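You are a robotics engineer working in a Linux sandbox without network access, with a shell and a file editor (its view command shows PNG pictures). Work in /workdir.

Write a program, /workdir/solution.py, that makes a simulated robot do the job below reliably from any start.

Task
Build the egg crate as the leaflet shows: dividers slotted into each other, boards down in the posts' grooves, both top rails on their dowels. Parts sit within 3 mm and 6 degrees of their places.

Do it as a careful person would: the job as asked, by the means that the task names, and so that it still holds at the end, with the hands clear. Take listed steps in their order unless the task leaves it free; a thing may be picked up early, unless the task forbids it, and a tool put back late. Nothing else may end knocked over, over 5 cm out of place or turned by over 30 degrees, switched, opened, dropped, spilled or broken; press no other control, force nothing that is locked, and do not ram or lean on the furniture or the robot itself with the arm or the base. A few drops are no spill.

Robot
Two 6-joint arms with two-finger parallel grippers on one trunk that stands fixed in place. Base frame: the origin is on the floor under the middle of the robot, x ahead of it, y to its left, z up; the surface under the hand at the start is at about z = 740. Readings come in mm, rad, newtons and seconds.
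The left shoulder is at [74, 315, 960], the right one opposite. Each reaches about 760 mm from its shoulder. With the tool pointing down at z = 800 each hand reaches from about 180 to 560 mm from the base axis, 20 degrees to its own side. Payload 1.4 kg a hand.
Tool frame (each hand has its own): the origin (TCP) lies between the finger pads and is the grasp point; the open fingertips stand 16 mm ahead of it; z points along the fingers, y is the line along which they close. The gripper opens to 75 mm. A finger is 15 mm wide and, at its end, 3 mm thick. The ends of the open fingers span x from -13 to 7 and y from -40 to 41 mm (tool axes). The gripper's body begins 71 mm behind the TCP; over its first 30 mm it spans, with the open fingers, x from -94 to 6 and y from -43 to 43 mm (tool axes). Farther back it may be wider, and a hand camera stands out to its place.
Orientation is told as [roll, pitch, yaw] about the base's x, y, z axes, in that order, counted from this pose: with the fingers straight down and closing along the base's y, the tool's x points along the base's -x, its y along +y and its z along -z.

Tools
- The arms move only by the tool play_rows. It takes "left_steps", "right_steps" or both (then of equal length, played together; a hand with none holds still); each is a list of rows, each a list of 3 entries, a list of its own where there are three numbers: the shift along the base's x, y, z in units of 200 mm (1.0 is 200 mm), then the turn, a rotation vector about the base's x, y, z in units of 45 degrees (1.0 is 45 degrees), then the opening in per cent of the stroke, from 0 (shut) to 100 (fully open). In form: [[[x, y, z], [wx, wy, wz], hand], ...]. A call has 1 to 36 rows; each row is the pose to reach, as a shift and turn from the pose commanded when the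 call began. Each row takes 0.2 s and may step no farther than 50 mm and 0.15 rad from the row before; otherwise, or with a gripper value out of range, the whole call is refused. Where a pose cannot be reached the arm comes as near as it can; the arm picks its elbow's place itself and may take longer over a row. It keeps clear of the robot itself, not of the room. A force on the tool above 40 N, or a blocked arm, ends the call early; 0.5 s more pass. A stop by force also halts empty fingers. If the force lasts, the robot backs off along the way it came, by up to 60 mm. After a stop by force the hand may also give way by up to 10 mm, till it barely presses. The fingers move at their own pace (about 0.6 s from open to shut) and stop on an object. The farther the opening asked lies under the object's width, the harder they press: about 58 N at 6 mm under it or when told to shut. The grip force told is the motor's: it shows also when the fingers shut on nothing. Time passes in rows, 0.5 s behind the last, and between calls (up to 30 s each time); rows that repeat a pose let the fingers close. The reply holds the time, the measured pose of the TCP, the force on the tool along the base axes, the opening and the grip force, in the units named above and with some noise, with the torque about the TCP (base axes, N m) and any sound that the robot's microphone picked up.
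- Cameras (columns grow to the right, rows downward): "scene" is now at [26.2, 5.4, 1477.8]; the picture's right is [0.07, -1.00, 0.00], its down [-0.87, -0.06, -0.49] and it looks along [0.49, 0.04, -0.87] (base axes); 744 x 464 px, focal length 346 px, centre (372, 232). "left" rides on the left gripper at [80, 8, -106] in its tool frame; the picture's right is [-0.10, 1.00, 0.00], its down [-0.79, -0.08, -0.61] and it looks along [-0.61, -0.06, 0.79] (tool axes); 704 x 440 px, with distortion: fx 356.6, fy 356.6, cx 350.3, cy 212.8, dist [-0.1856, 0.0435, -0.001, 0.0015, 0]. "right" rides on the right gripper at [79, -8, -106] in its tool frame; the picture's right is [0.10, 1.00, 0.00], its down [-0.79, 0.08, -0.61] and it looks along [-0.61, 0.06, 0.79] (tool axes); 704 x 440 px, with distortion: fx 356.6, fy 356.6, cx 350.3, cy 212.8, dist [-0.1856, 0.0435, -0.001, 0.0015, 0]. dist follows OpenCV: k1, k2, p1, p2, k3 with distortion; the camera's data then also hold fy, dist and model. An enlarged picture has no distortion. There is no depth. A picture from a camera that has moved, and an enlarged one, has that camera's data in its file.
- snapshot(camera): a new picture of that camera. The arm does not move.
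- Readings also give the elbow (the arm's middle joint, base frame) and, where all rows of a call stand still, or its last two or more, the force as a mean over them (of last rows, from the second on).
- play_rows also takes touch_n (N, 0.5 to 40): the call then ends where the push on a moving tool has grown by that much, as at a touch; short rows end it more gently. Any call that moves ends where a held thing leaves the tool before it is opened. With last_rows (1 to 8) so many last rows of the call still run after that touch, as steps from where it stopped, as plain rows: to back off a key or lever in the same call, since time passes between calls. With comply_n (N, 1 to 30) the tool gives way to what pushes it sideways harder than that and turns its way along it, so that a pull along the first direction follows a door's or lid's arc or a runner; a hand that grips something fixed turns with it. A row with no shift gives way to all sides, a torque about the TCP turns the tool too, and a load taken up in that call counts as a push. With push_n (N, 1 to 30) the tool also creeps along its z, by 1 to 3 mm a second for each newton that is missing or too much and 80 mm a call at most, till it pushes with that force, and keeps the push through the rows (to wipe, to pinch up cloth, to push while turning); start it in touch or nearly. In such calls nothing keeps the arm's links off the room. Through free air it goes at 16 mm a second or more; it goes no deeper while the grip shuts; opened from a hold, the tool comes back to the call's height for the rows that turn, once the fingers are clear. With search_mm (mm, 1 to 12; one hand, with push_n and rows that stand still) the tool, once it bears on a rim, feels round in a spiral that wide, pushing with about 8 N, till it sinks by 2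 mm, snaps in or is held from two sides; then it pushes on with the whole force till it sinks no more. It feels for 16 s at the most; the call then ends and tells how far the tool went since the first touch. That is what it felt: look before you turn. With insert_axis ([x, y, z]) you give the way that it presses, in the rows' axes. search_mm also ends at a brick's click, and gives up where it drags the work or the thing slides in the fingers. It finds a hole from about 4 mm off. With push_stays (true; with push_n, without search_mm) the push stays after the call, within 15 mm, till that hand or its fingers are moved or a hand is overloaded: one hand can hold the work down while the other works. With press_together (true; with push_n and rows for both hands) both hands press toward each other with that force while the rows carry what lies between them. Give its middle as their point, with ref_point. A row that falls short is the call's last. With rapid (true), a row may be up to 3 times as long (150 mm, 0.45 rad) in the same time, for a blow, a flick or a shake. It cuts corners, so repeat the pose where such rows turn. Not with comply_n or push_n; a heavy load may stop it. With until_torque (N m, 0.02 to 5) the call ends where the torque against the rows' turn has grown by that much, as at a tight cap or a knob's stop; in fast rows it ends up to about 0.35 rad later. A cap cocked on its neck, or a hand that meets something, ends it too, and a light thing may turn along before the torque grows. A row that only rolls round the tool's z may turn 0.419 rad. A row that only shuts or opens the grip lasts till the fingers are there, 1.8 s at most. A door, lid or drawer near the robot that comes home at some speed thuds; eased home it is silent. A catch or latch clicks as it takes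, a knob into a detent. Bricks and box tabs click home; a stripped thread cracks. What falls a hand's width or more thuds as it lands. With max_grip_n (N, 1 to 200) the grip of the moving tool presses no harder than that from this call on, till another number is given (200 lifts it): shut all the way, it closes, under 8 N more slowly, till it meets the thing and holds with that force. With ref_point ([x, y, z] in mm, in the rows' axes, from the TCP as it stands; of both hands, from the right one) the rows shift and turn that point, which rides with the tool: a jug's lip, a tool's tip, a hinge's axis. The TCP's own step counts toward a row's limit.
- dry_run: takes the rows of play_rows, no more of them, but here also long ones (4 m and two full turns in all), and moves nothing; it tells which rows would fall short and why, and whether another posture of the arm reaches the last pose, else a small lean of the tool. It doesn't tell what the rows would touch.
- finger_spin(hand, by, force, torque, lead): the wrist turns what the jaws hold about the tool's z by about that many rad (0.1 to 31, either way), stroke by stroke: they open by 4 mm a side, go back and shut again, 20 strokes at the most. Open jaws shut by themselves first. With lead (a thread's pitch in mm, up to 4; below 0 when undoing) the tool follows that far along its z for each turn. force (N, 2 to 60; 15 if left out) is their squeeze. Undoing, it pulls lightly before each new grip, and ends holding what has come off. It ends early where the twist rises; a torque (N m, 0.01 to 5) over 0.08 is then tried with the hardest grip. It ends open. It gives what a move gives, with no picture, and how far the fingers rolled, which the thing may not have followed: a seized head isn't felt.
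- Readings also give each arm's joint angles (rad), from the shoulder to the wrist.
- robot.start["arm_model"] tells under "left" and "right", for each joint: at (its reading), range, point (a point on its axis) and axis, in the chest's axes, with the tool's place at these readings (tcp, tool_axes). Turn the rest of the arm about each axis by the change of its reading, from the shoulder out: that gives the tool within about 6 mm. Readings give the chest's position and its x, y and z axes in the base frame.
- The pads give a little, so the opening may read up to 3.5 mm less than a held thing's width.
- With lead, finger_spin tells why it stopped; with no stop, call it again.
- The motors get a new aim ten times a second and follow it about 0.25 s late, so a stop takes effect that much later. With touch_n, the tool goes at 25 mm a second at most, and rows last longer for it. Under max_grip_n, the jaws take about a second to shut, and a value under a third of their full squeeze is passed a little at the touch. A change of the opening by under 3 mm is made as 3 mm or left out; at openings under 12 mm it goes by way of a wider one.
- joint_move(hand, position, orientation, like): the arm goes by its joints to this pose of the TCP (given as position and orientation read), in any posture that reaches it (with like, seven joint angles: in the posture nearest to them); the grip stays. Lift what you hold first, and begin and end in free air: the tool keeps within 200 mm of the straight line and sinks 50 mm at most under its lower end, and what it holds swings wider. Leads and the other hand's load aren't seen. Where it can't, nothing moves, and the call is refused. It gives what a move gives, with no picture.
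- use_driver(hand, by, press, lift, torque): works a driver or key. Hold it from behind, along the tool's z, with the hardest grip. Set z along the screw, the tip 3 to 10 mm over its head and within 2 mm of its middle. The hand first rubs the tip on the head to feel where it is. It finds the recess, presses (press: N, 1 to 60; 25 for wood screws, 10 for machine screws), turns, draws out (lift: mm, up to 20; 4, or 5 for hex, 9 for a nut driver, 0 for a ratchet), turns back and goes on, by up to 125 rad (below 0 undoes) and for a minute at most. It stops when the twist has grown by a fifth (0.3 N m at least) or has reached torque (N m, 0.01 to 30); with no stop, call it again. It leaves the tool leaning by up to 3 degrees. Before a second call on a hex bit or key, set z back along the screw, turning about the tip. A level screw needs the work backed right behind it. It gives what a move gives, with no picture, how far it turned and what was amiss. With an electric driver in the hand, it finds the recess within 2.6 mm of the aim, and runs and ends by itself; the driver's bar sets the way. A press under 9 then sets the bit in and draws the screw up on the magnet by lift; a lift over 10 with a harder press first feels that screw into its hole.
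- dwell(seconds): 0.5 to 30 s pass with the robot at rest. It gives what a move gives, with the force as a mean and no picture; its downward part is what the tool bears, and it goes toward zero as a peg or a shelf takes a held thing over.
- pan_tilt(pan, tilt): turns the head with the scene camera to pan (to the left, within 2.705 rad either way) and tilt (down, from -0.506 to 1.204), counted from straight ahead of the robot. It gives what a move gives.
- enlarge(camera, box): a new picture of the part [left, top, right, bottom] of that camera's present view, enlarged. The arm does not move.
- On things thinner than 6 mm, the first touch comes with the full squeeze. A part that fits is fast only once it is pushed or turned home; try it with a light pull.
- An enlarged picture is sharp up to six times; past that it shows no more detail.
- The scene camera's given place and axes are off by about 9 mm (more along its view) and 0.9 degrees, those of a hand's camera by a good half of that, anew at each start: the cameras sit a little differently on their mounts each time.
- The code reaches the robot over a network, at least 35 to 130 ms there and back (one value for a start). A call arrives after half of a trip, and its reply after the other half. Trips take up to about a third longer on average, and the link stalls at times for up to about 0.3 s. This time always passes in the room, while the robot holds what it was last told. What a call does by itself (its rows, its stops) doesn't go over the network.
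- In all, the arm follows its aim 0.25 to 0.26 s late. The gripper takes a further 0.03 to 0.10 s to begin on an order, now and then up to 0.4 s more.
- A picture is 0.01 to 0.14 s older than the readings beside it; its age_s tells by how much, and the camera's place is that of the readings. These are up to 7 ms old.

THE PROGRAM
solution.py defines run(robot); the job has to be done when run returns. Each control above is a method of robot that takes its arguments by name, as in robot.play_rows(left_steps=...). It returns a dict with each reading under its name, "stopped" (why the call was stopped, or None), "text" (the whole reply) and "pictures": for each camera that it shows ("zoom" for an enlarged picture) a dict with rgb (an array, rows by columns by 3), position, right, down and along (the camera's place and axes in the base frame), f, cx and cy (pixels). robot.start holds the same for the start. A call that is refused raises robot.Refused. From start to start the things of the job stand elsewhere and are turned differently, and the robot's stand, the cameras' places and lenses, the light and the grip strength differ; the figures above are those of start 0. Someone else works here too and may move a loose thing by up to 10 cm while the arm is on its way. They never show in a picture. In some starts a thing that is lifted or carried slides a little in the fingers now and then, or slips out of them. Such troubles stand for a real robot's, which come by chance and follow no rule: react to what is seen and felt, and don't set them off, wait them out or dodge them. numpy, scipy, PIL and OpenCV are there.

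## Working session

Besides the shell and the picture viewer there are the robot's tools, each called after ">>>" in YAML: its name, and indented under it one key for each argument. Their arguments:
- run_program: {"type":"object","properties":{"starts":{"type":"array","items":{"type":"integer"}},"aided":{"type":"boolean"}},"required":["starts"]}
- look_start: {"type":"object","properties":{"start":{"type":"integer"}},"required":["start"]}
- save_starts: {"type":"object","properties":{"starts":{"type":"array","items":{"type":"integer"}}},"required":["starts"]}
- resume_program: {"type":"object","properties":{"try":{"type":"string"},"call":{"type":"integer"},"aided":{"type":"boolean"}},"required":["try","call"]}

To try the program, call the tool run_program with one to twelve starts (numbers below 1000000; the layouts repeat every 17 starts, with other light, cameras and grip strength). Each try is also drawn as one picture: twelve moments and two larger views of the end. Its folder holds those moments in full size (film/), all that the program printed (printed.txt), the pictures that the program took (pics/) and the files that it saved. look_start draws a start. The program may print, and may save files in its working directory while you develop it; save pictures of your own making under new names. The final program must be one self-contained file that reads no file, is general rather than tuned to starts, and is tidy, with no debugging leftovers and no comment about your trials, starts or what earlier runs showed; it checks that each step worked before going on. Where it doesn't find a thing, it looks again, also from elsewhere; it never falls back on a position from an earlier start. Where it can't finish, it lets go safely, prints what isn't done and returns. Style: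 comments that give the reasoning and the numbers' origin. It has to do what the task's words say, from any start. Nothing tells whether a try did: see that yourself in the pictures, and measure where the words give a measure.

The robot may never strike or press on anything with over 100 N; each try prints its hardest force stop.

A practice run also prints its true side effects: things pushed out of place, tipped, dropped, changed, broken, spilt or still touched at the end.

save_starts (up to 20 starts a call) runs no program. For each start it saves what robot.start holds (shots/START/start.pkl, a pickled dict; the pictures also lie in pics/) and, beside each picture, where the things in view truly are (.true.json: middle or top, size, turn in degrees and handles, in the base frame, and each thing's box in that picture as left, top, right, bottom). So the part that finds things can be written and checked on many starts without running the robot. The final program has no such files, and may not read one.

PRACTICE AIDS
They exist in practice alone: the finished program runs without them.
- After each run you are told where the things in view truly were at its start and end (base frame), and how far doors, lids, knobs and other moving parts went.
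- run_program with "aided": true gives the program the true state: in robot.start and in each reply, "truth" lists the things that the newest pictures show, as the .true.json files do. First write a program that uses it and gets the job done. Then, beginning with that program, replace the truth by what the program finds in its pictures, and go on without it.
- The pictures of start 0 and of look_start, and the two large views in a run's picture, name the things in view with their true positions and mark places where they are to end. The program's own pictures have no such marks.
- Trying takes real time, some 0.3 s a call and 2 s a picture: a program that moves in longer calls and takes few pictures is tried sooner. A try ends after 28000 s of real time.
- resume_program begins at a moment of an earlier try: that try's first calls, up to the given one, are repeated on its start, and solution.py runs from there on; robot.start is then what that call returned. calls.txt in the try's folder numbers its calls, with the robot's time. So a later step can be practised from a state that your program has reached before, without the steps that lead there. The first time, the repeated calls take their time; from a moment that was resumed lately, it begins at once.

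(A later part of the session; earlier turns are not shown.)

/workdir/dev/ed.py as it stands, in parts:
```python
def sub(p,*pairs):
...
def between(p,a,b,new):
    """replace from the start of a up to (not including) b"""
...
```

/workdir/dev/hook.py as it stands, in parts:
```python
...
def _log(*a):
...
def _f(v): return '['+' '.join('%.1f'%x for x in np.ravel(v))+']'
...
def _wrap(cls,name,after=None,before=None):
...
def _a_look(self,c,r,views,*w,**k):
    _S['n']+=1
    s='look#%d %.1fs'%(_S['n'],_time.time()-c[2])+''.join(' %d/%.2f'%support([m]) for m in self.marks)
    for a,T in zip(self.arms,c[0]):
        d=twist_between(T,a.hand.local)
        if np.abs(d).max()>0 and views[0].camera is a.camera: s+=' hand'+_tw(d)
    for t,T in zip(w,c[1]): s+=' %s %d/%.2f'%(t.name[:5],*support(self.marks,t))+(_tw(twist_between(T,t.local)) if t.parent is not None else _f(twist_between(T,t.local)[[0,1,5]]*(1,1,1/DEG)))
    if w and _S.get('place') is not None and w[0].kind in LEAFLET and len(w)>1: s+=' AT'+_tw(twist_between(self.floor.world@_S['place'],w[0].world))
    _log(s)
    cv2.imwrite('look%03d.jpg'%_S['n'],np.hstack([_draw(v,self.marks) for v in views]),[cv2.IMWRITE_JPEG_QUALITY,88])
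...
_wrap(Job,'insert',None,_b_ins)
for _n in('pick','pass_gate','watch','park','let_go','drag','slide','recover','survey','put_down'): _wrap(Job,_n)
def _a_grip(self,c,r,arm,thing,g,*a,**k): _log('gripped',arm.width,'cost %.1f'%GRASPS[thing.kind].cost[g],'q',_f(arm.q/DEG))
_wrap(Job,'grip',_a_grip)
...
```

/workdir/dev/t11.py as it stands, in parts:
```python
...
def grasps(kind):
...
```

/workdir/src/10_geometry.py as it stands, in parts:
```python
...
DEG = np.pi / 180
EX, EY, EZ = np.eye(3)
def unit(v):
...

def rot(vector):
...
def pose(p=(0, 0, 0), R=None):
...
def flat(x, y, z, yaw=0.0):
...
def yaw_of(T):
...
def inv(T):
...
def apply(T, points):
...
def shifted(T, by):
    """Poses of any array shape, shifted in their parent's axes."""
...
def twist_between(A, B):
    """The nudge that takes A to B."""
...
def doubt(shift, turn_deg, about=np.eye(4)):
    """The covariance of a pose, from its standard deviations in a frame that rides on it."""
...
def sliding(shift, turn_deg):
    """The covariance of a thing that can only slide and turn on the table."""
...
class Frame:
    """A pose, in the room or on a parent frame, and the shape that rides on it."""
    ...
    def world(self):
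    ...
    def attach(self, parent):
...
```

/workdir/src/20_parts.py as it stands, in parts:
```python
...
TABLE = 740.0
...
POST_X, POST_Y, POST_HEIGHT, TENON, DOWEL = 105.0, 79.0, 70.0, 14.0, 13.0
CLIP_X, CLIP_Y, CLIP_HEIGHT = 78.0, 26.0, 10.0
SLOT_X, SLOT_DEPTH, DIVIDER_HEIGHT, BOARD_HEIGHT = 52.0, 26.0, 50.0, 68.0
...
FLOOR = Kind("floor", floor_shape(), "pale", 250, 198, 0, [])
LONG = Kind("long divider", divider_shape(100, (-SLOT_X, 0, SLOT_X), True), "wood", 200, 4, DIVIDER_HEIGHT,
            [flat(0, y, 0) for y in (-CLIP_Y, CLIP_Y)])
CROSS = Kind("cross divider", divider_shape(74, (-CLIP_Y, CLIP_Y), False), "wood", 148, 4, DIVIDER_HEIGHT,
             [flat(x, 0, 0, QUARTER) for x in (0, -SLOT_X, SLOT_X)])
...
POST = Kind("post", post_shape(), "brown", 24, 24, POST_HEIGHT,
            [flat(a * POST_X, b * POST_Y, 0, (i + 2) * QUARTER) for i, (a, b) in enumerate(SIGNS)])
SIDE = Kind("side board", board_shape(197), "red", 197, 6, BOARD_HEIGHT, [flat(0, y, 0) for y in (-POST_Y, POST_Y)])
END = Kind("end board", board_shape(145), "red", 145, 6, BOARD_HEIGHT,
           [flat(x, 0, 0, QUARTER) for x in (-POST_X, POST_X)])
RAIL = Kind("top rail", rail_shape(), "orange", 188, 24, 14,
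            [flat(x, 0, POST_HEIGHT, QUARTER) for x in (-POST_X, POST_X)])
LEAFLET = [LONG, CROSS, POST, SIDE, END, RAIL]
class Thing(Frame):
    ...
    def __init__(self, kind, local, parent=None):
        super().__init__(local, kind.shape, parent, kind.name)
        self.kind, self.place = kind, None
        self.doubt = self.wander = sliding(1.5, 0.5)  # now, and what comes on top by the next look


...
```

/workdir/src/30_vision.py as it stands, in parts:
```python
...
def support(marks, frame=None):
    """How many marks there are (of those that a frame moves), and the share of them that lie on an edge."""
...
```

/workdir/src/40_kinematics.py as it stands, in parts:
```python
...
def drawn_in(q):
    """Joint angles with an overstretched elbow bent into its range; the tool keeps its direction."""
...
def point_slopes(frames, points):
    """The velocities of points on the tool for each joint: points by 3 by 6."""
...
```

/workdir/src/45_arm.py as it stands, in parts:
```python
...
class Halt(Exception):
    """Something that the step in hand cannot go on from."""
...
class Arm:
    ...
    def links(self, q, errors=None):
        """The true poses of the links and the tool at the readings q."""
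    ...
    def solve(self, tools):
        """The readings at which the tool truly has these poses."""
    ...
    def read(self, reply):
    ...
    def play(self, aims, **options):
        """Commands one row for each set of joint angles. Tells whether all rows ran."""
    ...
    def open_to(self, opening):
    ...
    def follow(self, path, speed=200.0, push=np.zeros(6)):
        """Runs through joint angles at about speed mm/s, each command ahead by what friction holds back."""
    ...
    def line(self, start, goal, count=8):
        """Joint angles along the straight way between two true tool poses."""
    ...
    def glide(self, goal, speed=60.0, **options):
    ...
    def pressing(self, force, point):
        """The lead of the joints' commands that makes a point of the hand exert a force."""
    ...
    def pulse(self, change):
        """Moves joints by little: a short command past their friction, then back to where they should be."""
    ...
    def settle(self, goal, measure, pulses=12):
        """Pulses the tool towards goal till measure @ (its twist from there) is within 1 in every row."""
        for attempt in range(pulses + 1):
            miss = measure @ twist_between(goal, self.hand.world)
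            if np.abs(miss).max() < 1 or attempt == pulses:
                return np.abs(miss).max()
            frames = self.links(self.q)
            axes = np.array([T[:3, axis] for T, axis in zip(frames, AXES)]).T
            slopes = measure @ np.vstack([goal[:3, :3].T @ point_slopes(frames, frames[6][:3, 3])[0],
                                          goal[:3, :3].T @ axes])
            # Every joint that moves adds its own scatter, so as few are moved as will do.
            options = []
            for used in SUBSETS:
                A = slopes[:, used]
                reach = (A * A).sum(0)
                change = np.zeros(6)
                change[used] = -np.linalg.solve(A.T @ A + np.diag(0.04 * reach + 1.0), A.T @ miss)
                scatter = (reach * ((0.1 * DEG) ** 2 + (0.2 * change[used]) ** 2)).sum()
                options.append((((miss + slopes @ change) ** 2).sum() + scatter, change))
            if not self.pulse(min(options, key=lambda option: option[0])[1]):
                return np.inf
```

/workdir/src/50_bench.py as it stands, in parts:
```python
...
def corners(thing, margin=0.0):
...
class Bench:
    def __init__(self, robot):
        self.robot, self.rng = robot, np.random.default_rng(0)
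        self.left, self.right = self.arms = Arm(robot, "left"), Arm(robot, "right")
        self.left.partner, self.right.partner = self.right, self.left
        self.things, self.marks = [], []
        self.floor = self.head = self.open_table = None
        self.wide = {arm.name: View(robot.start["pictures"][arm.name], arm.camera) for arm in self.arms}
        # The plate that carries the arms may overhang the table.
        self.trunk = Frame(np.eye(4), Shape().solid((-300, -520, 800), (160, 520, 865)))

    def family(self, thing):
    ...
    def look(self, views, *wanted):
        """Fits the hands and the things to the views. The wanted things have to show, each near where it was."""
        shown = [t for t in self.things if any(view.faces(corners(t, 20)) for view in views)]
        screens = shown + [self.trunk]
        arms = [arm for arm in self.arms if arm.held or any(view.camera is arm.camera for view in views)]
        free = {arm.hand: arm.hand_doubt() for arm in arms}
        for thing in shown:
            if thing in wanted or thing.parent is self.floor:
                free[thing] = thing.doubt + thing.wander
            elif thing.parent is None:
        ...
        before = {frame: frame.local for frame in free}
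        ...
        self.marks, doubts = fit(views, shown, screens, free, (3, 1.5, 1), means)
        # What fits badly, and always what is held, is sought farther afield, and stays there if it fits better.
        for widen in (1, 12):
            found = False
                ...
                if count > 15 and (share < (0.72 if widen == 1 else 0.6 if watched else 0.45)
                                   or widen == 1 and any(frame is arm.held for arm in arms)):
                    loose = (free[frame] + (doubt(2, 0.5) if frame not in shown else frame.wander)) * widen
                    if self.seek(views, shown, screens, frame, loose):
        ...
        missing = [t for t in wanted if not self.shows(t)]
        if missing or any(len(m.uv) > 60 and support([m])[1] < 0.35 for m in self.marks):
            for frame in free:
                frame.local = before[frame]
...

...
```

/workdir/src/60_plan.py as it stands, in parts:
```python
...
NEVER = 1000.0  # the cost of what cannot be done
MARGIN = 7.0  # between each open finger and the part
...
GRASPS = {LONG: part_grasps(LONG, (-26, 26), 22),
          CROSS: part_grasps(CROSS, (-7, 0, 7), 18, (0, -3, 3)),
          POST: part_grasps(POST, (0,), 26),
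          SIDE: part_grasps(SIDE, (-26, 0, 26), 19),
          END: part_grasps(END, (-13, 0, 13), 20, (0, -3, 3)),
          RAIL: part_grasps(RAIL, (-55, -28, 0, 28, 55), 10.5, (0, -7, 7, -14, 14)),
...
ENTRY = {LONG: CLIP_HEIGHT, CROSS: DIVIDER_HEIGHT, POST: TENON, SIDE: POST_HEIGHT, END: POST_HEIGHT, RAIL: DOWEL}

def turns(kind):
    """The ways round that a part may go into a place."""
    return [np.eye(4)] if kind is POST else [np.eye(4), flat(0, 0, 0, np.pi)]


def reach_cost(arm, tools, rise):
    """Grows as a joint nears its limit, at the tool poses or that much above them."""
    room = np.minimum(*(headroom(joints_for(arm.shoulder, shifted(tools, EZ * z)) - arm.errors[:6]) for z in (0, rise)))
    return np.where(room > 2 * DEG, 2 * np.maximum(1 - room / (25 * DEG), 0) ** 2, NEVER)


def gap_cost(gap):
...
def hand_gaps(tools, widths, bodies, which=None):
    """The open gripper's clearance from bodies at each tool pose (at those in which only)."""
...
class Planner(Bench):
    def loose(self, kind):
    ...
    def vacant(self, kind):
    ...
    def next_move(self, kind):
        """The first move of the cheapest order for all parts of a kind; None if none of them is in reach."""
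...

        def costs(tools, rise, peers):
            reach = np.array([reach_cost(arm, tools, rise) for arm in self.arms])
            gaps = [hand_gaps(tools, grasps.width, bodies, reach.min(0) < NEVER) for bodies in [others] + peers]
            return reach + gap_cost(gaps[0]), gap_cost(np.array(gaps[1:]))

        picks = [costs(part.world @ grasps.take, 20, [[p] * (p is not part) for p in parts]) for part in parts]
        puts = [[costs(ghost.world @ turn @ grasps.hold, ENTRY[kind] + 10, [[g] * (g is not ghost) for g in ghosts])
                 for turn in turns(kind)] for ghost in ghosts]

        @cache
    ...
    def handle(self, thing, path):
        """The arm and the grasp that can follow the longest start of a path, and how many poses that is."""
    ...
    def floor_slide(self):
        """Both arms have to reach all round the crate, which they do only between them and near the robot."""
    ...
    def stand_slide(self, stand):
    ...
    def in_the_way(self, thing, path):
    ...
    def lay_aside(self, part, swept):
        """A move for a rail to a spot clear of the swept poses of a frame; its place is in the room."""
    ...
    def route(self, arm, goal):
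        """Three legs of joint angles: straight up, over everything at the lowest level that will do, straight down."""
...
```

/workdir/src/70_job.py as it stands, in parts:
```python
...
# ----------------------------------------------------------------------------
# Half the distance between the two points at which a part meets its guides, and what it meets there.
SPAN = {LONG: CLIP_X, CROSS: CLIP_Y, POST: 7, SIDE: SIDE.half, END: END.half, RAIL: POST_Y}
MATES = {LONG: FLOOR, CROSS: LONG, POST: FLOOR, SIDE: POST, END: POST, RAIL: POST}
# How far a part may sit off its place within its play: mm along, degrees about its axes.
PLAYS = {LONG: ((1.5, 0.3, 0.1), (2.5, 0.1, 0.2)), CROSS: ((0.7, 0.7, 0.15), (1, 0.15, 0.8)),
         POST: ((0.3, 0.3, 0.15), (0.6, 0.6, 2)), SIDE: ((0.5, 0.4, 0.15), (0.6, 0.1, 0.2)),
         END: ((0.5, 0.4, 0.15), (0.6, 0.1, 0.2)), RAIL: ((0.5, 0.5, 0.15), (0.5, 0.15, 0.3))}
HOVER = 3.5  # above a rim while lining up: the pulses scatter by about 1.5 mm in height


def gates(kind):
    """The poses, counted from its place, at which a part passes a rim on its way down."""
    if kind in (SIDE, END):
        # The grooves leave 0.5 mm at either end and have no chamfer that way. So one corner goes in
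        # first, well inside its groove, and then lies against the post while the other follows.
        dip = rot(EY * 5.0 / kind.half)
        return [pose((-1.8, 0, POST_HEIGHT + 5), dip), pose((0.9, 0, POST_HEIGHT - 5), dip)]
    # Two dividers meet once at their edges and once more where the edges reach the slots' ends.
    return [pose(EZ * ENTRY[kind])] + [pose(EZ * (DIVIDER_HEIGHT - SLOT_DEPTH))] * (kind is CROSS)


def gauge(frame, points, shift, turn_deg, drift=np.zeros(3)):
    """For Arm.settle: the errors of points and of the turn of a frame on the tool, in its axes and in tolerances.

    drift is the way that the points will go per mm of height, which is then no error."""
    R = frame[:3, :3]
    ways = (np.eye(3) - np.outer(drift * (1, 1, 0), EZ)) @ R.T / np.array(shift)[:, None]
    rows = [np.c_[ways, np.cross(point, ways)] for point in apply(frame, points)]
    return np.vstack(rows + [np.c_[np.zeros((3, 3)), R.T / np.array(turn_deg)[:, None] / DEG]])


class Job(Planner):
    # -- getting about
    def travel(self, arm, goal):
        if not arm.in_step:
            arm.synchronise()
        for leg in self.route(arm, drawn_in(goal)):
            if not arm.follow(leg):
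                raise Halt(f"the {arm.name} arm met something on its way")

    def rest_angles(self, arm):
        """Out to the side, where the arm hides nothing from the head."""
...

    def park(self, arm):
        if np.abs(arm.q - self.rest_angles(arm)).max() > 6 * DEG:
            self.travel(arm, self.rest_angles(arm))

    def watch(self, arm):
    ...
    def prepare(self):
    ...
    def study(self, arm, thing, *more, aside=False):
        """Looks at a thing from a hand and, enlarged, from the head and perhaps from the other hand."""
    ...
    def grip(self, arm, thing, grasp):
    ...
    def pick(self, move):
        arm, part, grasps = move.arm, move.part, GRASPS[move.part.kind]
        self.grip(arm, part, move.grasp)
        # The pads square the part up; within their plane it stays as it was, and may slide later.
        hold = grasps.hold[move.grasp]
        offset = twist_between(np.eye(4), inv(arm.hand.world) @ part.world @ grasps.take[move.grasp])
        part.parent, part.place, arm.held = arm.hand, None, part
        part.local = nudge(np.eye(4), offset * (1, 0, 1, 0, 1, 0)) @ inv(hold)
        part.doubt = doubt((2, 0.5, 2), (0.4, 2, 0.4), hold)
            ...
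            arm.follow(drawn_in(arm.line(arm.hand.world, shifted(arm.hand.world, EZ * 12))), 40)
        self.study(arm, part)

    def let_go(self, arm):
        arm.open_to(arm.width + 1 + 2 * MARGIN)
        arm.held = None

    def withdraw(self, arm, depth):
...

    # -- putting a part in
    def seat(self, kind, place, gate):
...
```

View /workdir/start0/pics/000_scene.png

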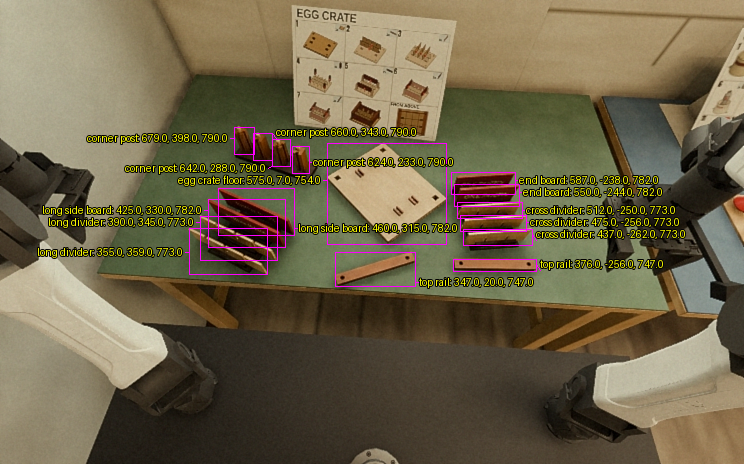

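```bash
cd /workdir && python3 dev/ev.py 017/15 017/7; cat dev/t17.py dev/base.py; ls runs/017_start15 | head -20; ls runs/017_start15/film
```

```text
== 017/15

28 pick long divider: 3.0 cost 0.3 |G #12[1.7 5.8 22.7 .5 .5 .2] #13[1.2 -1.8 14.0 -.6 -.2 0] v #14[1.0 -.1 4.7 -.1 0 0] #15[.9 -.1 4.7 -.1 0 0] #16[-.4 .2 3.1 0 .3 0] #17[-.3 .4 .8 0 .1 0] |L #18[-.2 .3 .2 -.4 0 0] #19[-.1 .3 .2 0 -.1 0]
87 pick long divider: 3.0 cost 0.3 |G #24[-1.8 1.6 24.4 .2 .7 .1] #25[2.8 -1.0 13.9 -.5 -.4 .1] #26[1.7 -2.2 14.1 -.8 -.2 .1] v #27[-1.1 .4 5.1 .1 .7 0] #28[.5 .1 2.9 -.2 .1 .1] #29[.4 .1 .3 -.1 0 .1] |L #30[.4 .1 .1 -.1 0 .1] #31[.4 .1 0 -.1 0 .1]
147 pick cross divider: {long divider [-1.5 0 .3 -8.0 -.1 0]} 3.0 cost 0.1 |G {long divider [.8 .2 0 4.9 .1 .1]} {long divider [1.1 .1 0 4.9 0 0]} #37[-.3 -2.9 64.4 -.2 -.6 0] #38[-.5 2.4 53.0 .7 -.1 -1.2] <12p 1.18> #39[-2.1 .2 53.1 .2 .4 -1.2] #40[-1.3 .5 53.0 .4 .3 -.1] v #41[1.1 -1.2 45.4 -.3 -.7 -.1] |G #42[1.2 -1.1 27.2 -.1 -.4 .1] #43[-1.3 1.1 27.4 .3 .1 .3] #44[-1.9 1.1 27.4 .3 .2 -.2] v {long divider [1.1 .6 .1 5.6 0 0]} #45[.8 -1.0 19.7 -.4 -.7 -.2] #46[.7 -.6 1.1 -.2 -.5 0] #47[.2 -.3 2.3 -.1 -.3 -.1] #48[.8 -.7 .5 -.1 -.3 0] |L #49[.6 -.6 .1 .1 0 0] #50[.6 -.6 .1 .2 0 0]
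242 pick cross divider: 3.3 cost 0.1 |G #56[2.2 -3.4 62.0 -.3 -.9 .7] #57[-.8 1.5 54.1 .6 .2 .1] #58[-1.6 -.1 53.9 .2 .4 .2] v #59[2.1 -2.2 44.1 -.6 -.9 .2] |G #60[.7 -1.2 27.1 -.2 -.2 .2] #61[-1.5 .9 27.0 .2 .3 -.1] v #62[1.6 -.9 19.7 -.4 -.8 -.1] #63[1.1 -.6 .9 -.2 -.5 -.1] #64[.1 .2 3.5 0 -.2 -.1] #65[.5 -.1 .3 -.2 -.3 -.1] |L #66[.3 -.1 .1 .4 0 -.1] #67[.3 0 .1 .4 0 -.1]
321 pick cross divider: {long divider [-.6 .4 -.1 -8.0 0 0]} {short stand [.1 -1.7 0 0 0 -.2]} 3.0 cost 0.1 {long divider [-.7 .1 .2 -10.1 -.1 0]} |G {long divider [.5 .1 .1 4.9 0 0]} #73[-3.3 -4.1 64.7 -.4 -.4 -.2] #74[0 2.8 54.2 .9 -.3 -.2] #75[-2.0 .8 54.1 .4 .2 -.1] v #76[.4 -1.4 45.2 -.4 -.7 -.1] |G #77[-.2 -.7 27.9 -.1 -.3 0] #78[-1.3 1.0 27.9 .3 -.1 .7] v #79[1.3 -1.2 19.3 -.5 -.9 .7] #80[-.1 -.3 3.4 -.1 -.3 .3] #81[.2 -.7 .2 0 0 .1] |L #82[.1 -.7 0 -.1 .1 .1] #83[.1 -.7 .1 .2 0 .1]
399 pick post: 23.4 cost 0.0 |G {long divider [-.5 0 .1 4.9 -.1 -.1]} #89[-3.2 -2.7 27.1 -.4 .5 -.3] #90[2.8 2.2 17.7 .3 -.4 -.4] v #91[-.4 .2 9.1 -.6 .8 -.5] #92[-.4 .3 -.1 -.2 .5 -.2] |L #93[-.2 .1 0 .2 -.2 -.4] #94[-.2 .1 -.1 .1 -.1 -.4]
446 pick post: 23.1 cost 0.1 |G #99[.6 -2.3 29.1 -.2 .3 -.1] #100[-1.6 1.6 18.4 .5 .6 .8] v #101[-.6 0 8.3 0 .2 0] #102[-.2 0 0 .1 0 -.1] |L #103[-.2 0 0 .1 0 .2] #104[-.1 -.1 0 .1 -.2 .4]
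495 pick post: {hand [3.0 .2 0 0 -.2 .4]} 23.4 cost 0.1 |G #109[-1.1 1.4 29.0 .5 -.2 0] #110[3.6 -1.0 17.6 -.2 -.9 .3] #111[1.0 -2.4 18.5 -.6 -.2 -.1] v #112[.2 .3 7.0 0 .1 -.1] #113[.3 .3 .1 0 .2 -.1] |L #114[.2 .3 -.1 0 .2 .1] #115[.4 .1 -.1 -.1 0 -.1]
547 pick post: 23.4 cost 0.3 |G #120[1.4 2.6 26.6 -.2 -.7 -1.1] #121[.8 -2.1 16.5 -.6 -.1 .2] #122[-1.3 -.1 16.3 0 .4 .2] #123[-.4 -1.0 16.4 -.1 .4 .2] v v v #124[.1 -.3 8.8 .1 .3 .1] #125[0 0 .3 -.3 .3 0] |L #126[-.1 0 0 -.1 .1 -.5] #127[.1 0 0 -.1 .1 .1]
614 pick side board: 5.0 cost 0.3 |G #132[-.9 3.4 92.6 .3 2.5 0] #133[-1.8 -1.2 79.3 -.7 2.8 -.1] #134[-.2 -.3 79.1 -.5 2.5 0] v #135[-.7 .7 68.4 0 3.0 0] |G #136[-.8 .6 68.4 0 3.0 0] #137[1.8 -.4 68.3 -.2 2.5 0] #138[2.2 -.4 68.5 -.1 2.4 -.3] <6p 0.60> #139[2.8 -.8 68.9 -.2 2.3 -.3] v #140[1.5 -.1 57.0 .3 2.8 -.5] #141[1.5 .8 .2 0 .1 .2] |L #142[.5 1.8 .2 1.0 0 .1] #143[.2 1.8 .2 1.0 -.1 .1]
700 pick side board: 5.0 cost 0.3 |G #148[-1.7 3.2 88.1 .3 3.4 -.1] <12p 1.34> #149[.8 -.4 79.3 -.7 2.7 0] <12p 1.33> #150[.2 -.8 79.0 -.9 2.9 .2] <12p 1.60> #151[.1 -.6 79.0 -1.0 2.9 .1] <12p 1.38> #152[-.2 -1.0 78.8 -1.2 3.3 .3] <12p 1.79> v #153[-3.2 1.7 69.2 -.1 4.6 .6] |G #154[-3.4 1.6 69.0 -.1 4.6 .6] <12p 2.40> #155[2.8 .1 70.3 -.5 3.2 .6] <12p 1.65> #156[2.9 -1.0 68.8 -.7 3.4 .2] <12p 2.03> #157[3.3 -1.0 69.6 -.8 3.3 .2] <12p 2.08> #158[3.7 -1.6 69.5 -1.0 3.3 0] <12p 2.10> v #159[-.1 1.5 58.2 .2 4.8 0] #160[-1.3 .8 1.2 .2 .7 0] |L #161[0 .6 .1 -.1 .1 0] #162[0 .7 .1 0 0 0]
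901 pick end board: 5.0 cost 0.0 (#167 low 0.51) |G #168[3.0 -1.8 88.2 -.4 2.8 0] (#168 low 0.35) #169[-3.1 1.1 78.4 .2 4.3 .3] (#169 low 0.36) #170[-3.5 1.0 78.2 .2 4.5 .1] (#170 low 0.37) v #171[-.5 0 70.1 -.3 3.3 0] (#171 low 0.32)
  !942 look RAISED Changed things have moved
  !942 pass_gate RAISED Changed things have moved
  !942 insert RAISED Changed things have moved
  !942 END real 1375 s
== 017/7

28 pick long divider: 3.1 cost 0.3 (#11 low 0.51) |G {long divider [.7 0 -1.1 .1 -1.0 .1]} #12[5.4 4.8 20.2 .5 -1.1 -.1] #13[.3 -1.3 12.8 -.5 -.1 0] v #14[.4 0 3.5 -.1 -.2 -.1] #15[.5 0 3.5 -.1 -.2 -.1] #16[3.0 -.5 1.4 -.2 -.7 -.1] #17[2.9 -.5 .5 0 -.2 -.1] |L #18[2.9 -.4 .2 -.1 -.1 0] #19[2.9 -.4 .1 -.1 -.1 0]
83 pick long divider: 3.1 cost 0.3 {long divider [.4 -.7 -11.2 .4 .4 .2]} |G #24[-1.6 .1 24.5 .1 0 .2] #25[1.7 -.8 13.6 .1 -.5 0] v {long divider [1.7 -.2 .3 -10.7 0 0]} #26[-1.4 .4 5.3 .6 .5 -.1] #27[-.7 -.2 1.7 .3 .3 0] <6p 1.32> #28[.2 .3 1.8 .3 .1 0] #29[2.5 -.3 .6 .2 -.3 0] |L {long divider [.7 0 .1 -7.6 0 0]} #30[2.4 -.1 .3 -7.8 0 -.1] #31[2.5 -.2 .2 -7.7 0 -.1] {long divider [-.3 -.6 0 6.5 0 -.1]} #32[2.6 -.2 -.1 -.6 0 0] #33[2.4 -.1 .1 -.1 0 0]
157 pick cross divider: 3.1 cost 0.0 |G {long divider [2.3 -.1 .3 -10.8 0 .1]} #39[-.5 2.0 60.5 -.1 -.2 -2.7] #40[3.6 -2.9 54.0 -.2 -.4 .6] v #41[2.7 -2.5 42.4 .1 0 .6] |G #42[3.2 -2.3 29.8 -.3 -.3 .1] #43[3.3 -.9 26.5 .2 -.3 -.2] v v v #44[3.2 -1.0 24.5 0 -.4 -.2] {long divider [.7 0 .1 4.8 0 .1]} #45[.1 .5 25.4 .3 .3 -.2] #46[2.4 -1.7 28.9 0 -.1 -.2] v v v {long divider [-.4 0 .1 -4.7 0 -.1]} #47[2.8 -.9 24.6 -.2 -.6 -.2] {long divider [.6 .7 .2 5.6 0 0]} #48[-.2 .1 27.6 .1 .1 -.2] #49[.9 -.9 27.7 -.1 0 -.2] v v v #50[.3 -.2 24.4 0 -.1 -.2] #51[-.6 .6 26.4 .2 .1 -.1] <7p 0.98> #52[.8 -1.0 26.9 0 .1 .1] v v v #53[.2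 -.7 24.6 -.1 -.1 .1]
  !271 pass_gate RAISED Halt the cross divider does not go in
  !271 insert RAISED Halt the cross divider does not go in
  !271 END real 411 s
exec(open('/workdir/dev/base.py').read())
class R: pass
def bench(i):
    r=R(); r.start=pickle.load(open(f'/workdir/shots/{i}/start.pkl','rb')); b=Planner(r)
    b.things=layout(i); b.floor=[t for t in b.things if t.kind is FLOOR][0]
    for a in b.arms: a.errors[:]=0
    p=r.start['pictures']['scene']; v=View(p,Frame(given_pose(p))); b.open_table=Survey(v).open_table(b.things)
    for a in b.arms: go(b,a,a.solve(tool_pose((230,520*a.side,950),50*DEG*a.side,0)),False)
    return b
def go(b,a,q,plan=True):
    if plan:
        try: b.route(a,q)
        except Halt as e: print('   !!',e,q/DEG)
    a.q=q; a.hand.local=a.links(q)[-1]
def fmt(T): return '(%d,%d,%d)'%(T[0,3],T[1,3],yaw_of(T)/DEG)
def slide(b,t,path):
    if len(path)==1: print('  stays'); return
    for r in b.in_the_way(t,path):
        m=b.lay_aside(r,[Frame(T,t.shape) for T in path[::2]]); print('  aside',m.arm.name,fmt(r.world),fmt(m.place)); r.local=m.place
    s=''
    while len(path)>1:
        a,g,n=b.handle(t,path); s+=f' {a.name}:{n} w{GRASPS[t.kind].width[g]} c{GRASPS[t.kind].cost[g]:.1f}'
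        if n<2: s+=' STUCK'; break
        s=fmt(t.world)+s if len(path)==13 else s
        t.local=path[n-1]; path=path[n-1:]
    print('  slide',t.name,s,fmt(t.world))
def sketch(b,im,col=None):
    def px(p): return np.c_[240-p[:,1]*.3,320-p[:,0]*.3].round().astype(np.int32)
    for t in b.things: cv2.polylines(im,[cv2.convexHull(px(corners(t)))],True,col,1)
if __name__=='__main__':
  for i in map(int,sys.argv[1:]):
    b=bench(i); t0=time.time(); print(i)
    try:
        slide(b,b.floor,b.floor_slide()); print('  t %.1f'%(time.time()-t0),end='')
        for kind in LEAFLET:
            s=''
            while b.vacant(kind):
                m=b.next_move(kind)
                if m is None:
                    st=b.loose(kind)[0].parent
                    if st is None or st.kind not in GRASPS: raise Halt('no move '+kind.name)
                    p=b.stand_slide(st); slide(b,st,p)
                    if len(p)==1: raise Halt('stuck '+kind.name)
                    continue
                G=GRASPS[kind]; a=m.arm; o=a.partner; go(b,o,b.lookout(o)); a.width=G.width[m.grasp]+14
                T=m.part.world@G.take[m.grasp]; go(b,a,drawn_in(a.solve(T@pose((0,0,-G.depth-15)))))
                go(b,a,a.solve(shifted(T,(0,0,20))),False); m.part.parent=a.hand; m.part.local=inv(G.hold[m.grasp]); a.held=m.part; a.width-=14
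                T=b.floor.world@m.place@G.hold[m.grasp]; go(b,a,drawn_in(a.solve(shifted(T,(0,0,ENTRY[kind]+15)))))
                m.part.parent=b.floor; m.part.local=m.part.place=m.place; a.held=None
                s+=' %s%.1f'%(a.name[0],G.cost[m.grasp])
            print(' |',kind.name[:4]+s,end='')
    except Halt as e: print('  HALT',e)
    print(' t %.1f'%(time.time()-t0))
import json,pickle,time,glob,sys
for f in sorted(glob.glob('/workdir/src/*.py')): exec(compile(open(f).read(),f,'exec'))
np.set_printoptions(precision=2,suppress=True,linewidth=170)
def load(p):
    d=json.load(open(p+'.json')); d['rgb']=cv2.imread(p+'.png')[:,:,::-1].copy(); return d
def draw(view,marks,scale=1):
    im=cv2.resize(view.rgb[:,:,::-1],None,fx=scale,fy=scale,interpolation=cv2.INTER_LINEAR).copy()
    if view.blind is not None:
        b=cv2.resize(view.blind,im.shape[1::-1],interpolation=cv2.INTER_NEAREST)>0; im[b]=im[b]*.7+(70,0,0)
    m=[m for m in marks if m.view is view]
    if m:
        m=m[0]
        w=m.residuals(1.)[1] if hasattr(m,'sure') else np.ones(len(m.uv))
        for p,ww in zip(m.uv,w):
            cv2.circle(im,tuple((((p+.5)*scale-.5)*8).round().astype(int)),6,(0,255,0) if ww>.15 else (255,0,255),-1,cv2.LINE_AA,3)
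    return im
KINDS={'egg crate floor':(FLOOR,758),'corner post':(POST,756),'long divider':(LONG,748),'long side board':(SIDE,748),'end board':(END,748),'top rail':(RAIL,740),'cross divider':(CROSS,748)}
def truth_things(t):
    T=[Thing(KINDS[x['name']][0],flat(*x['centre'][:2],KINDS[x['name']][1],x['yaw']*DEG)) for x in t if x['name'] in KINDS]
    for r in RACKS:
        ps=[p for p in T if p.kind in [k for k,_ in r.stock]]
        if len(ps)!=len(r.stock): continue
        c=np.mean([p.world[:2,3] for p in ps],0)
        yaw=yaw_of(ps[0].world) if r.name!='post block' else yaw_of(max(ps,key=lambda p:p.world[1,3]).world)+QUARTER
        rk=Thing(r,flat(*c,740,yaw)); T.append(rk)
        for p in ps: p.attach(rk)
    return T
def layout(i): return truth_things(pickle.load(open('/workdir/dev/layouts.pkl','rb'))[i%17])
calls.txt
film
film.png
log.txt
look001.jpg
look002.jpg
look003.jpg
look004.jpg
look005.jpg
look006.jpg
look007.jpg
look008.jpg
look009.jpg
look010.jpg
look011.jpg
look012.jpg
look013.jpg
look014.jpg
look015.jpg
look016.jpg
00_0s.png
01_39s.png
02_80s.png
03_128s.png
04_179s.png
05_253s.png
06_349s.png
07_484s.png
08_632s.png
09_779s.png
10_910s.png
11_1034s.png
```

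```bash
cd /workdir && cat > /tmp/e.py <<'EOF'
exec(open('/workdir/dev/ed.py').read())
# --- arm
sub('src/45_arm.py','''        for attempt in range(pulses + 1):
            miss = measure @ twist_between(goal, self.hand.world)
            if np.abs(miss).max() < 1 or attempt == pulses:
                return np.abs(miss).max()
''','''        caution, last = 1.0, np.inf
        for attempt in range(pulses + 1):
            miss = measure @ twist_between(goal, self.hand.world)
            worst = np.abs(miss).max()
            if worst < 1 or attempt == pulses:
                return worst
            caution, last = caution * 0.4 if 0.8 < worst / last < 1.25 else 1.0, worst
''','''            # Every joint that moves adds its own scatter, so as few are moved as will do.
''','''            # Every joint that moves adds its own scatter, so as few are moved as will do, more if it stalls.
''','''.sum() + scatter, change))''','''.sum() + caution * scatter, change))''')
# --- parts
sub('src/20_parts.py','''        self.kind, self.place = kind, None
''','''        self.kind, self.place = kind, None
        self.restless = False  # whether it may jump by more than a fit can follow
''')
# --- bench
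sub('src/50_bench.py','(160, 520, 865)','(180, 520, 865)',
'''            if thing in wanted or thing.parent is self.floor:
''','''            if thing in wanted or thing.parent is self.floor and self.floor in wanted:
''','''        # What fits badly, and always what is held, is sought farther afield, and stays there if it fits better.
''','''        # What fits badly or is restless is sought farther afield, and stays there if it fits better.
''','''                                   or widen == 1 and any(frame is arm.held for arm in arms)):
''','''                                   or widen == 1 and frame in shown and frame.restless):
''','''        if missing or any(len(m.uv) > 60 and support([m])[1] < 0.35 for m in self.marks):
''','''        if missing or any(len(m.uv) > 60 and support([m])[1] < 0.35 for m in self.marks if m.view is views[0]):
''')
# --- plan
sub('src/60_plan.py','''

def turns(kind):''','''# Half the distance between the two points at which a part meets its guides, and what it meets there.
SPAN = {LONG: CLIP_X, CROSS: CLIP_Y, POST: 7, SIDE: SIDE.half, END: END.half, RAIL: POST_Y}
MATES = {LONG: FLOOR, CROSS: LONG, POST: FLOOR, SIDE: POST, END: POST, RAIL: POST}


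class Gate:
    """A rim that a part passes at a height over its place; slack is how far off it may be lengthwise.

    With end 1 or -1 only that end passes it, and the part dips by so much towards its end 1."""

    def __init__(self, kind, height, slack=0.45, end=0, dip=0.0, along=0.0):
        self.height, self.slack = height, slack
        self.ends = [(end + 1) // 2] if end else [0, 1]
        self.pose = pose((along, 0, height + end * dip), rot(EY * dip / SPAN[kind]))


def gates(kind, first):
    """The gates of a kind of part from the top down, the floor's face last."""
    if kind in (SIDE, END):
        # The grooves leave 0.5 mm at either end and have no chamfer that way. So one corner goes in
        # first, well inside its groove, and then lies against the post while the other follows.
        rims = [Gate(kind, POST_HEIGHT, 0.9, 1, 5, -2), Gate(kind, POST_HEIGHT, 0.9, -1, 5, 1.2)]
    elif kind is CROSS:
        # Two dividers meet at their edges, and again where the edges reach the slots' ends. Until they
        # are tied, the long ones lean by up to 10 degrees, each its own way: they are caught one by one.
        level = DIVIDER_HEIGHT - SLOT_DEPTH
        rims = [Gate(kind, DIVIDER_HEIGHT, 0.9)]
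        rims += [Gate(kind, level, 0.6, end, 3.75) for end in (1, -1)] if first else [Gate(kind, level, 0.6)]
    else:
        rims = [Gate(kind, ENTRY[kind], 1.2 if kind is LONG else 0.45)]
    return rims + [Gate(kind, 0, 0.7)]


def turns(kind):''',
'''    """Grows as a joint nears its limit, at the tool poses or that much above them."""
''','''    """Grows as a joint nears its limit, at the tool poses or that much above them, and on the other arm's side."""
''','''    return np.where(room > 2 * DEG, 2 * np.maximum(1 - room / (25 * DEG), 0) ** 2, NEVER)
''','''    across = np.maximum(-arm.side * tools[..., 1, 3] / 90 - 1, 0)
    return np.where(room > 2 * DEG, 2 * np.maximum(1 - room / (25 * DEG), 0) ** 2 + across ** 2, NEVER)
''','''        def costs(tools, rise, peers):
            reach = np.array([reach_cost(arm, tools, rise) for arm in self.arms])
            gaps = [hand_gaps(tools, grasps.width, bodies, reach.min(0) < NEVER) for bodies in [others] + peers]
            return reach + gap_cost(gaps[0]), gap_cost(np.array(gaps[1:]))

        picks = [costs(part.world @ grasps.take, 20, [[p] * (p is not part) for p in parts]) for part in parts]
        puts = [[costs(ghost.world @ turn @ grasps.hold, ENTRY[kind] + 10, [[g] * (g is not ghost) for g in ghosts])
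                 for turn in turns(kind)] for ghost in ghosts]
''','''        def costs(tools, rise, own, peers):
            """By arm and grasp for the reach and the room at the last tools; by peer, should it stand there."""
            reach = np.array([reach_cost(arm, tools, rise).max(0) for arm in self.arms])
            gaps = [hand_gaps(tools[-1], grasps.width, bodies, reach.min(0) < NEVER)
                    for bodies in [others] + [[peer] * (peer is not own) for peer in peers]]
            return reach + gap_cost(gaps[0]), gap_cost(np.array(gaps[1:]))

        way = np.array([gate.pose for gate in gates(kind, len(places) == len(kind.places))])[:, None]
        picks = [costs(part.world @ grasps.take[None], 20, part, parts) for part in parts]
        puts = [[costs(ghost.world @ turn @ way @ grasps.hold, 8, ghost, ghosts) for turn in turns(kind)]
                for ghost in ghosts]
''')
# --- job
between('src/70_job.py','# Half the distance between','# How far a part may sit','')
between('src/70_job.py','def gates(kind):','def gauge(','')
sub('src/70_job.py','LONG: ((1.5, 0.3, 0.1), (2.5, 0.1, 0.2))','LONG: ((1.5, 0.3, 0.1), (0.7, 0.1, 0.2))',
'''        for leg in self.route(arm, drawn_in(goal)):
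''','''        try:
            legs = self.route(arm, drawn_in(goal))
        except Halt:
            if self.parked(arm.partner):
                raise
            self.park(arm.partner)
            legs = self.route(arm, drawn_in(goal))
        for leg in legs:
''','''    def park(self, arm):
        if np.abs(arm.q - self.rest_angles(arm)).max() > 6 * DEG:
''','''    def parked(self, arm):
        return np.abs(arm.q - self.rest_angles(arm)).max() < 6 * DEG

    def park(self, arm):
        if not self.parked(arm):
''','''        self.grip(arm, part, move.grasp)
''','''        racks = [part.parent] if part.parent else []
        self.grip(arm, part, move.grasp)
''','''        part.parent, part.place, arm.held = arm.hand, None, part
''','''        part.parent, part.place, part.restless, arm.held = arm.hand, None, True, part
''','''        self.study(arm, part)

    def let_go(self, arm):
        arm.open_to(arm.width + 1 + 2 * MARGIN)
''','''        self.study(arm, part, *racks)

    def let_go(self, arm):
        arm.play([arm.q] * 2)
        arm.open_to(arm.width + 1 + 2 * MARGIN)
''')
between('src/70_job.py','    # -- putting a part in',None,'''    def put_down(self, arm, part, spot):
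        """Lays the held part on the table."""
        self.travel(arm, arm.solve(shifted(spot, EZ * 16) @ inv(part.local)))
        self.study(arm, part)
        self.lower(arm, part, shifted(spot, -EZ))
        part.parent, part.local, part.restless = None, flat(*part.world[:2, 3], TABLE, yaw_of(part.world)), False
        part.doubt, part.wander = sliding(4, 3), sliding(1.5, 0.5)
        self.let_go(arm)
        self.withdraw(arm, GRASPS[part.kind].depth)
        self.study(arm, part)

    # -- sliding the floor or a stand
    def drag(self, arm, thing, path):
        """Draws the gripped thing along a path, about 25 mm at a time, and looks where it has got to."""
        hold, lag = inv(thing.world) @ arm.hand.world, np.zeros(6)
        rim = apply(inv(thing.world), corners(thing))
        for i, goal in enumerate(path):
            if i + 1 < len(path) and np.abs(apply(goal, rim) - corners(thing)).max() < 20:
                continue
            aims = arm.line(arm.hand.world, goal @ hold)
            # About 3 N overcome the table's friction; a light lift keeps the hand from adding to it.
            pull = 3 * unit((goal @ hold - arm.hand.world)[:3, 3] * (1, 1, 0)) + EZ
            if not arm.follow(aims, 50, arm.pressing(pull, arm.hand.world[:3, 3]) + lag):
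                raise Halt(f"the {thing.name} sticks")
            lag = np.clip(lag + 0.5 * (aims[-1] - arm.q), -3 * DEG, 3 * DEG)
            T = arm.hand.world @ inv(hold)
            thing.local, thing.doubt = flat(*T[:2, 3], thing.local[2, 3], yaw_of(T)), sliding(4, 3)
            self.study(arm, thing)
            if np.abs(apply(goal, rim) - corners(thing)).max() > 30:
                raise Halt(f"the {thing.name} does not follow")

    def slide(self, thing, path):
        for rail in self.in_the_way(thing, path):
            move = self.lay_aside(rail, [Frame(T, t.shape) for t in self.family(thing)
                                         for T in path[::2] @ inv(thing.world) @ t.world])
            self.park(move.arm.partner)
            self.pick(move)
            self.put_down(move.arm, rail, move.place)
        while len(path) > 1:
            arm, grasp, count = self.handle(thing, path)
            if count < 2:
                raise Halt(f"the {thing.name} cannot be slid any farther")
            self.park(arm.partner)
            self.grip(arm, thing, grasp)
            self.drag(arm, thing, path[1:count])
            self.let_go(arm)
            self.withdraw(arm, GRASPS[thing.kind].depth)
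            self.study(arm, thing)
            path = path[count - 1:]

    # -- putting a part in
    def opening(self, kind, place, gate):
        """A gate over a place, in the room, shifted and turned with the parts that form its rim."""
        mates = [t for t in self.things if t.kind is MATES[kind] and t.place is not None]
        offsets = np.zeros((2, 3))
        for i, end in enumerate((-SPAN[kind], SPAN[kind]) if mates and gate.height else ()):
            point = apply(place, (end, 0, min(gate.height, SLOT_DEPTH) if kind is CROSS else gate.height))
            mate = min(mates, key=lambda t: np.linalg.norm(t.place[:2, 3] - point[:2]))
            offsets[i] = (apply(mate.local @ inv(mate.place), point) - point) @ place[:3, :3]
        yaw = (offsets[1, 1] - offsets[0, 1]) / (2 * SPAN[kind])
        return self.floor.world @ place @ flat(offsets[gate.ends, 0].mean(), offsets[:, 1].mean(), 0, yaw) @ gate.pose

    def heights(self, part, goal):
        """How far the two guided points of a part are above where a pose has them."""
        ends = np.outer((-1, 1), EX * SPAN[part.kind])
        return (apply(part.world, ends) - apply(goal, ends))[:, 2]

    def passed(self, part, place, gate, tries):
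        """Whether the part is 2 mm past a rim, or stands on the floor, where a divider has to be in its place too."""
        goal = self.opening(part.kind, place, gate)
        heights = self.heights(part, goal)[gate.ends]
        if gate.height:
            return heights.max() < -2
        off = twist_between(goal, part.world)
        stray = {LONG: abs(off[0]) / 1.5, CROSS: abs(off[1]) + abs(off[5]) * CLIP_Y}.get(part.kind, 0)
        return heights.mean() < 1.2 and heights.max() < 2 and stray < 0.9 + 0.2 * tries

    def hover(self, arm, part, goal, gate):
        """The tool's pose just above a gate from which the shoulder's pitch alone takes the part through it.

        Joints break free at different moments, so a straight start strays by more than the chamfers take.
        Also gives the measure for settling there, and the part's rise per radian of that pitch."""
        q = arm.solve(shifted(goal, -EZ * 0.7) @ inv(part.local))
        swing = point_slopes(arm.links(q), goal[:3, 3])[0, :, 1]
        ends = np.outer((-1, 1), EX * SPAN[part.kind]) - EZ * TENON * (part.kind is POST)
        measure = gauge(part.local, ends, (gate.slack, 0.5, 1.3), (1.2, 1.5, 1.2), goal[:3, :3].T @ swing / swing[2])
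        return arm.links(q + np.eye(6)[1] * (HOVER + 0.7) / swing[2])[-1], measure, swing[2]

    def lower(self, arm, part, goal, force=4.0):
        """Takes the held part down to a pose in short steps, pushing where its guides hold it back."""
        for _ in range(8):
            start = self.heights(part, goal).mean()
            if start < 2:
                break
            step = shifted(goal, EZ * max(start - 16, 0) * (start > 20))
            arm.glide(step @ inv(part.local), 40)
            if self.heights(part, step).mean() > 3:
                arm.glide(step @ inv(part.local), 40, push=arm.pressing(-EZ * force, part.world[:3, 3]))
                arm.play([arm.q])
            if start - self.heights(part, goal).mean() < 1:
                break

    def press(self, arm, part, force):
        arm.play([arm.q + arm.pressing(-EZ * force, part.world[:3, 3])] * 2 + [arm.q])

    def insert(self, arm, part, place):
        """Looks, and deals with the first gate that the part has not passed, till there is none."""
        kind = part.kind
        way = gates(kind, len(self.vacant(kind)) == len(kind.places))
        self.travel(arm, arm.solve(shifted(self.opening(kind, place, way[0]), EZ * 16) @ inv(part.local)))
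        tries, patience, dither = dict.fromkeys(way, 0), 0, np.zeros(3)
        while True:
            self.study(arm, part, self.floor, aside=True)
            gate = next((gate for gate in way if not self.passed(part, place, gate, tries[gate])), None)
            if gate is None:
                return
            if tries[gate] > 5:
                raise Halt(f"the {part.name} does not go in")
            goal = self.opening(kind, place, gate) @ pose(dither * (tries[gate] > 1))
            if not gate.height and kind not in (LONG, CROSS):
                # Its guides take it home.
                self.lower(arm, part, goal, 3 + 2 * tries[gate])
                self.press(arm, part, 7 + 2 * tries[gate])
                tries[gate] += 1
                continue
            above, measure, rise = self.hover(arm, part, goal, gate)
            miss = twist_between(above, arm.hand.world)
            if np.abs(measure @ miss).max() > 1.15 + 0.15 * patience and patience < 5:
                if np.linalg.norm(miss[:3]) > 5:
                    self.lower(arm, part, shifted(above @ part.local, EZ * 4))
                    arm.glide(shifted(above, EZ * 1.5), 40)
                arm.settle(above, measure)
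                patience += 1
                continue
            depth = 3 if gate.height else 0.5
            for _ in range(3):
                left = self.heights(part, goal).mean() + depth
                if left > 1:
                    arm.pulse(-np.eye(6)[1] * left / rise)
            if gate.height or tries[gate]:
                self.lower(arm, part, shifted(goal, -EZ * (depth + 1.5)), 3 + tries[gate])
            tries[gate], patience, dither = tries[gate] + 1, 0, self.rng.normal(size=3) * (0.9, 0.9, 0)

    def release(self, arm, part, place):
        """Lets go of a part that sits in its place, and sees that it stays."""
        kind = part.kind
        part.attach(self.floor)
        part.place, part.restless = place, kind is LONG
        for placed in (t for t in self.things if t.place is not None):
            placed.restless &= kind is LONG
            # Until a cross divider ties them, the long ones tip over in their clips at a breath.
            tipping = doubt(0, (5 * placed.restless, 0, 0), pose(EZ * 3.5))
            placed.doubt = placed.wander = doubt(*PLAYS[placed.kind]) + tipping
        self.let_go(arm)
        self.study(arm, part, self.floor, aside=True)
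        self.withdraw(arm, GRASPS[kind].depth)
        self.study(arm, part, self.floor, aside=True)

    def build(self):
        self.slide(self.floor, self.floor_slide())
        slid = []
        for kind in LEAFLET:
            while self.vacant(kind):
                move = self.next_move(kind)
                if move is None:
                    stand = self.loose(kind)[0].parent
                    if stand is None or stand.kind not in GRASPS or len(slid) > 3:
                        raise Halt(f"no {kind.name} is in reach")
                    slid.append((stand, self.stand_slide(stand)))
                    self.slide(*slid[-1])
                    continue
                self.watch(move.arm.partner)
                self.pick(move)
                self.insert(move.arm, move.part, move.place)
                self.release(move.arm, move.part, move.place)
        for stand, path in slid[::-1]:
            self.slide(stand, path[::-1])


def run(robot):
    job = Job(robot)
    try:
        job.prepare()
        job.build()
        for arm in job.arms:
            job.park(arm)
    except Halt as why:
        print("Stopped:", why)
''')
sub('dev/hook.py',"'pick','pass_gate','watch','park','let_go','drag','slide','recover','survey','put_down'","'pick','watch','park','let_go','slide','recover','survey','put_down','take_stock','mend'",
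"def _a_grip(","""_wrap(Job,'drag',lambda self,c,r,arm,t,path:_log('dragged',_f(np.r_[t.world[:2,3],yaw_of(t.world)/DEG]),'goal',_f(np.r_[path[-1][:2,3],yaw_of(path[-1])/DEG])),lambda self,arm,t,path:_log('drag',arm.name,t.name,_f(np.r_[t.world[:2,3],yaw_of(t.world)/DEG]),len(path)))
def _a_grip(""",
"if w and _S.get('place') is not None and w[0].kind in LEAFLET and len(w)>1:","if w and _S.get('place') is not None and w[0].kind in LEAFLET and self.floor in w:",
"    _log(s)\n","    if w and w[0].parent is None: s+=' @'+_f(np.r_[w[0].world[:2,3],yaw_of(w[0].world)/DEG])+' z%.1f'%[a for a in self.arms if views[0].camera is a.camera or views[0].camera is self.head][0].hand.world[2,3]\n    _log(s)\n")
EOF
python3 /tmp/e.py && dev/build.sh dev/hook.py && export OMP_NUM_THREADS=1 && python3 dev/t17.py 0 6 7 11 2>&1 | tail -30
```

```text
2028 solution.py
0
  aside left (347,20,-68) (440,540,-30)
  slide floor (575,7,-137) right:13 w14 c0.1 (480,20,135)
  t 2.7 | long l0.3 l0.3 | cros r0.3 r0.3 r0.3 | post l0.5 l0.8 l1.3 l0.5 | side l0.4 l0.3 | end  r0.3 r1.9 | top  r0.5 l0.0 t 9.7
6
  aside left (323,104,80) (380,600,-149)
  aside right (404,-181,-111) (420,-480,180)
  slide floor (525,60,-86) left:13 w14 c0.0 (400,0,-75)
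  t 5.1 | long l0.3 l0.3  slide long stand (602,-201,-73) right:13 w21.4 c0.9 (462,-241,-73)
 | cros r0.1 r0.3 r0.1 | post l0.0 l0.8 l0.0 l0.1 | side l0.3 l0.4 | end  r0.1 r0.0 | top  l0.0 r0.0 t 12.4
7
  stays
  t 0.9 | long l0.3 l0.3 | cros r0.1 r0.1 r0.1 | post l0.0 l0.3 l0.0 l0.0 | side l0.3 l0.4 | end  r0.5 r0.0   !! the right arm has no free way [ 63.12  41.75 -19.7   60.93   3.85 -28.65]
 | top  r0.5 r5.0 t 9.2
11
  aside right (280,-71,-81) (400,-480,150)
  slide floor (487,-45,37) right:13 w14 c0.0 (380,-20,90)
  t 2.8 | long l0.3 l0.3 | cros r0.1 r0.1 r0.5 | post l0.0 l0.0 l1.0 l0.0 | side l0.6 l0.3  aside right (353,-343,166) (320,-300,-90)
  aside right (400,-480,150) (500,-510,-149)
  slide long stand (591,-317,-71) right:13 w21.4 c0.5 (471,-377,-71)
 | end  r3.0 r0.3 | top  r0.0 r0.1 t 11.8
```

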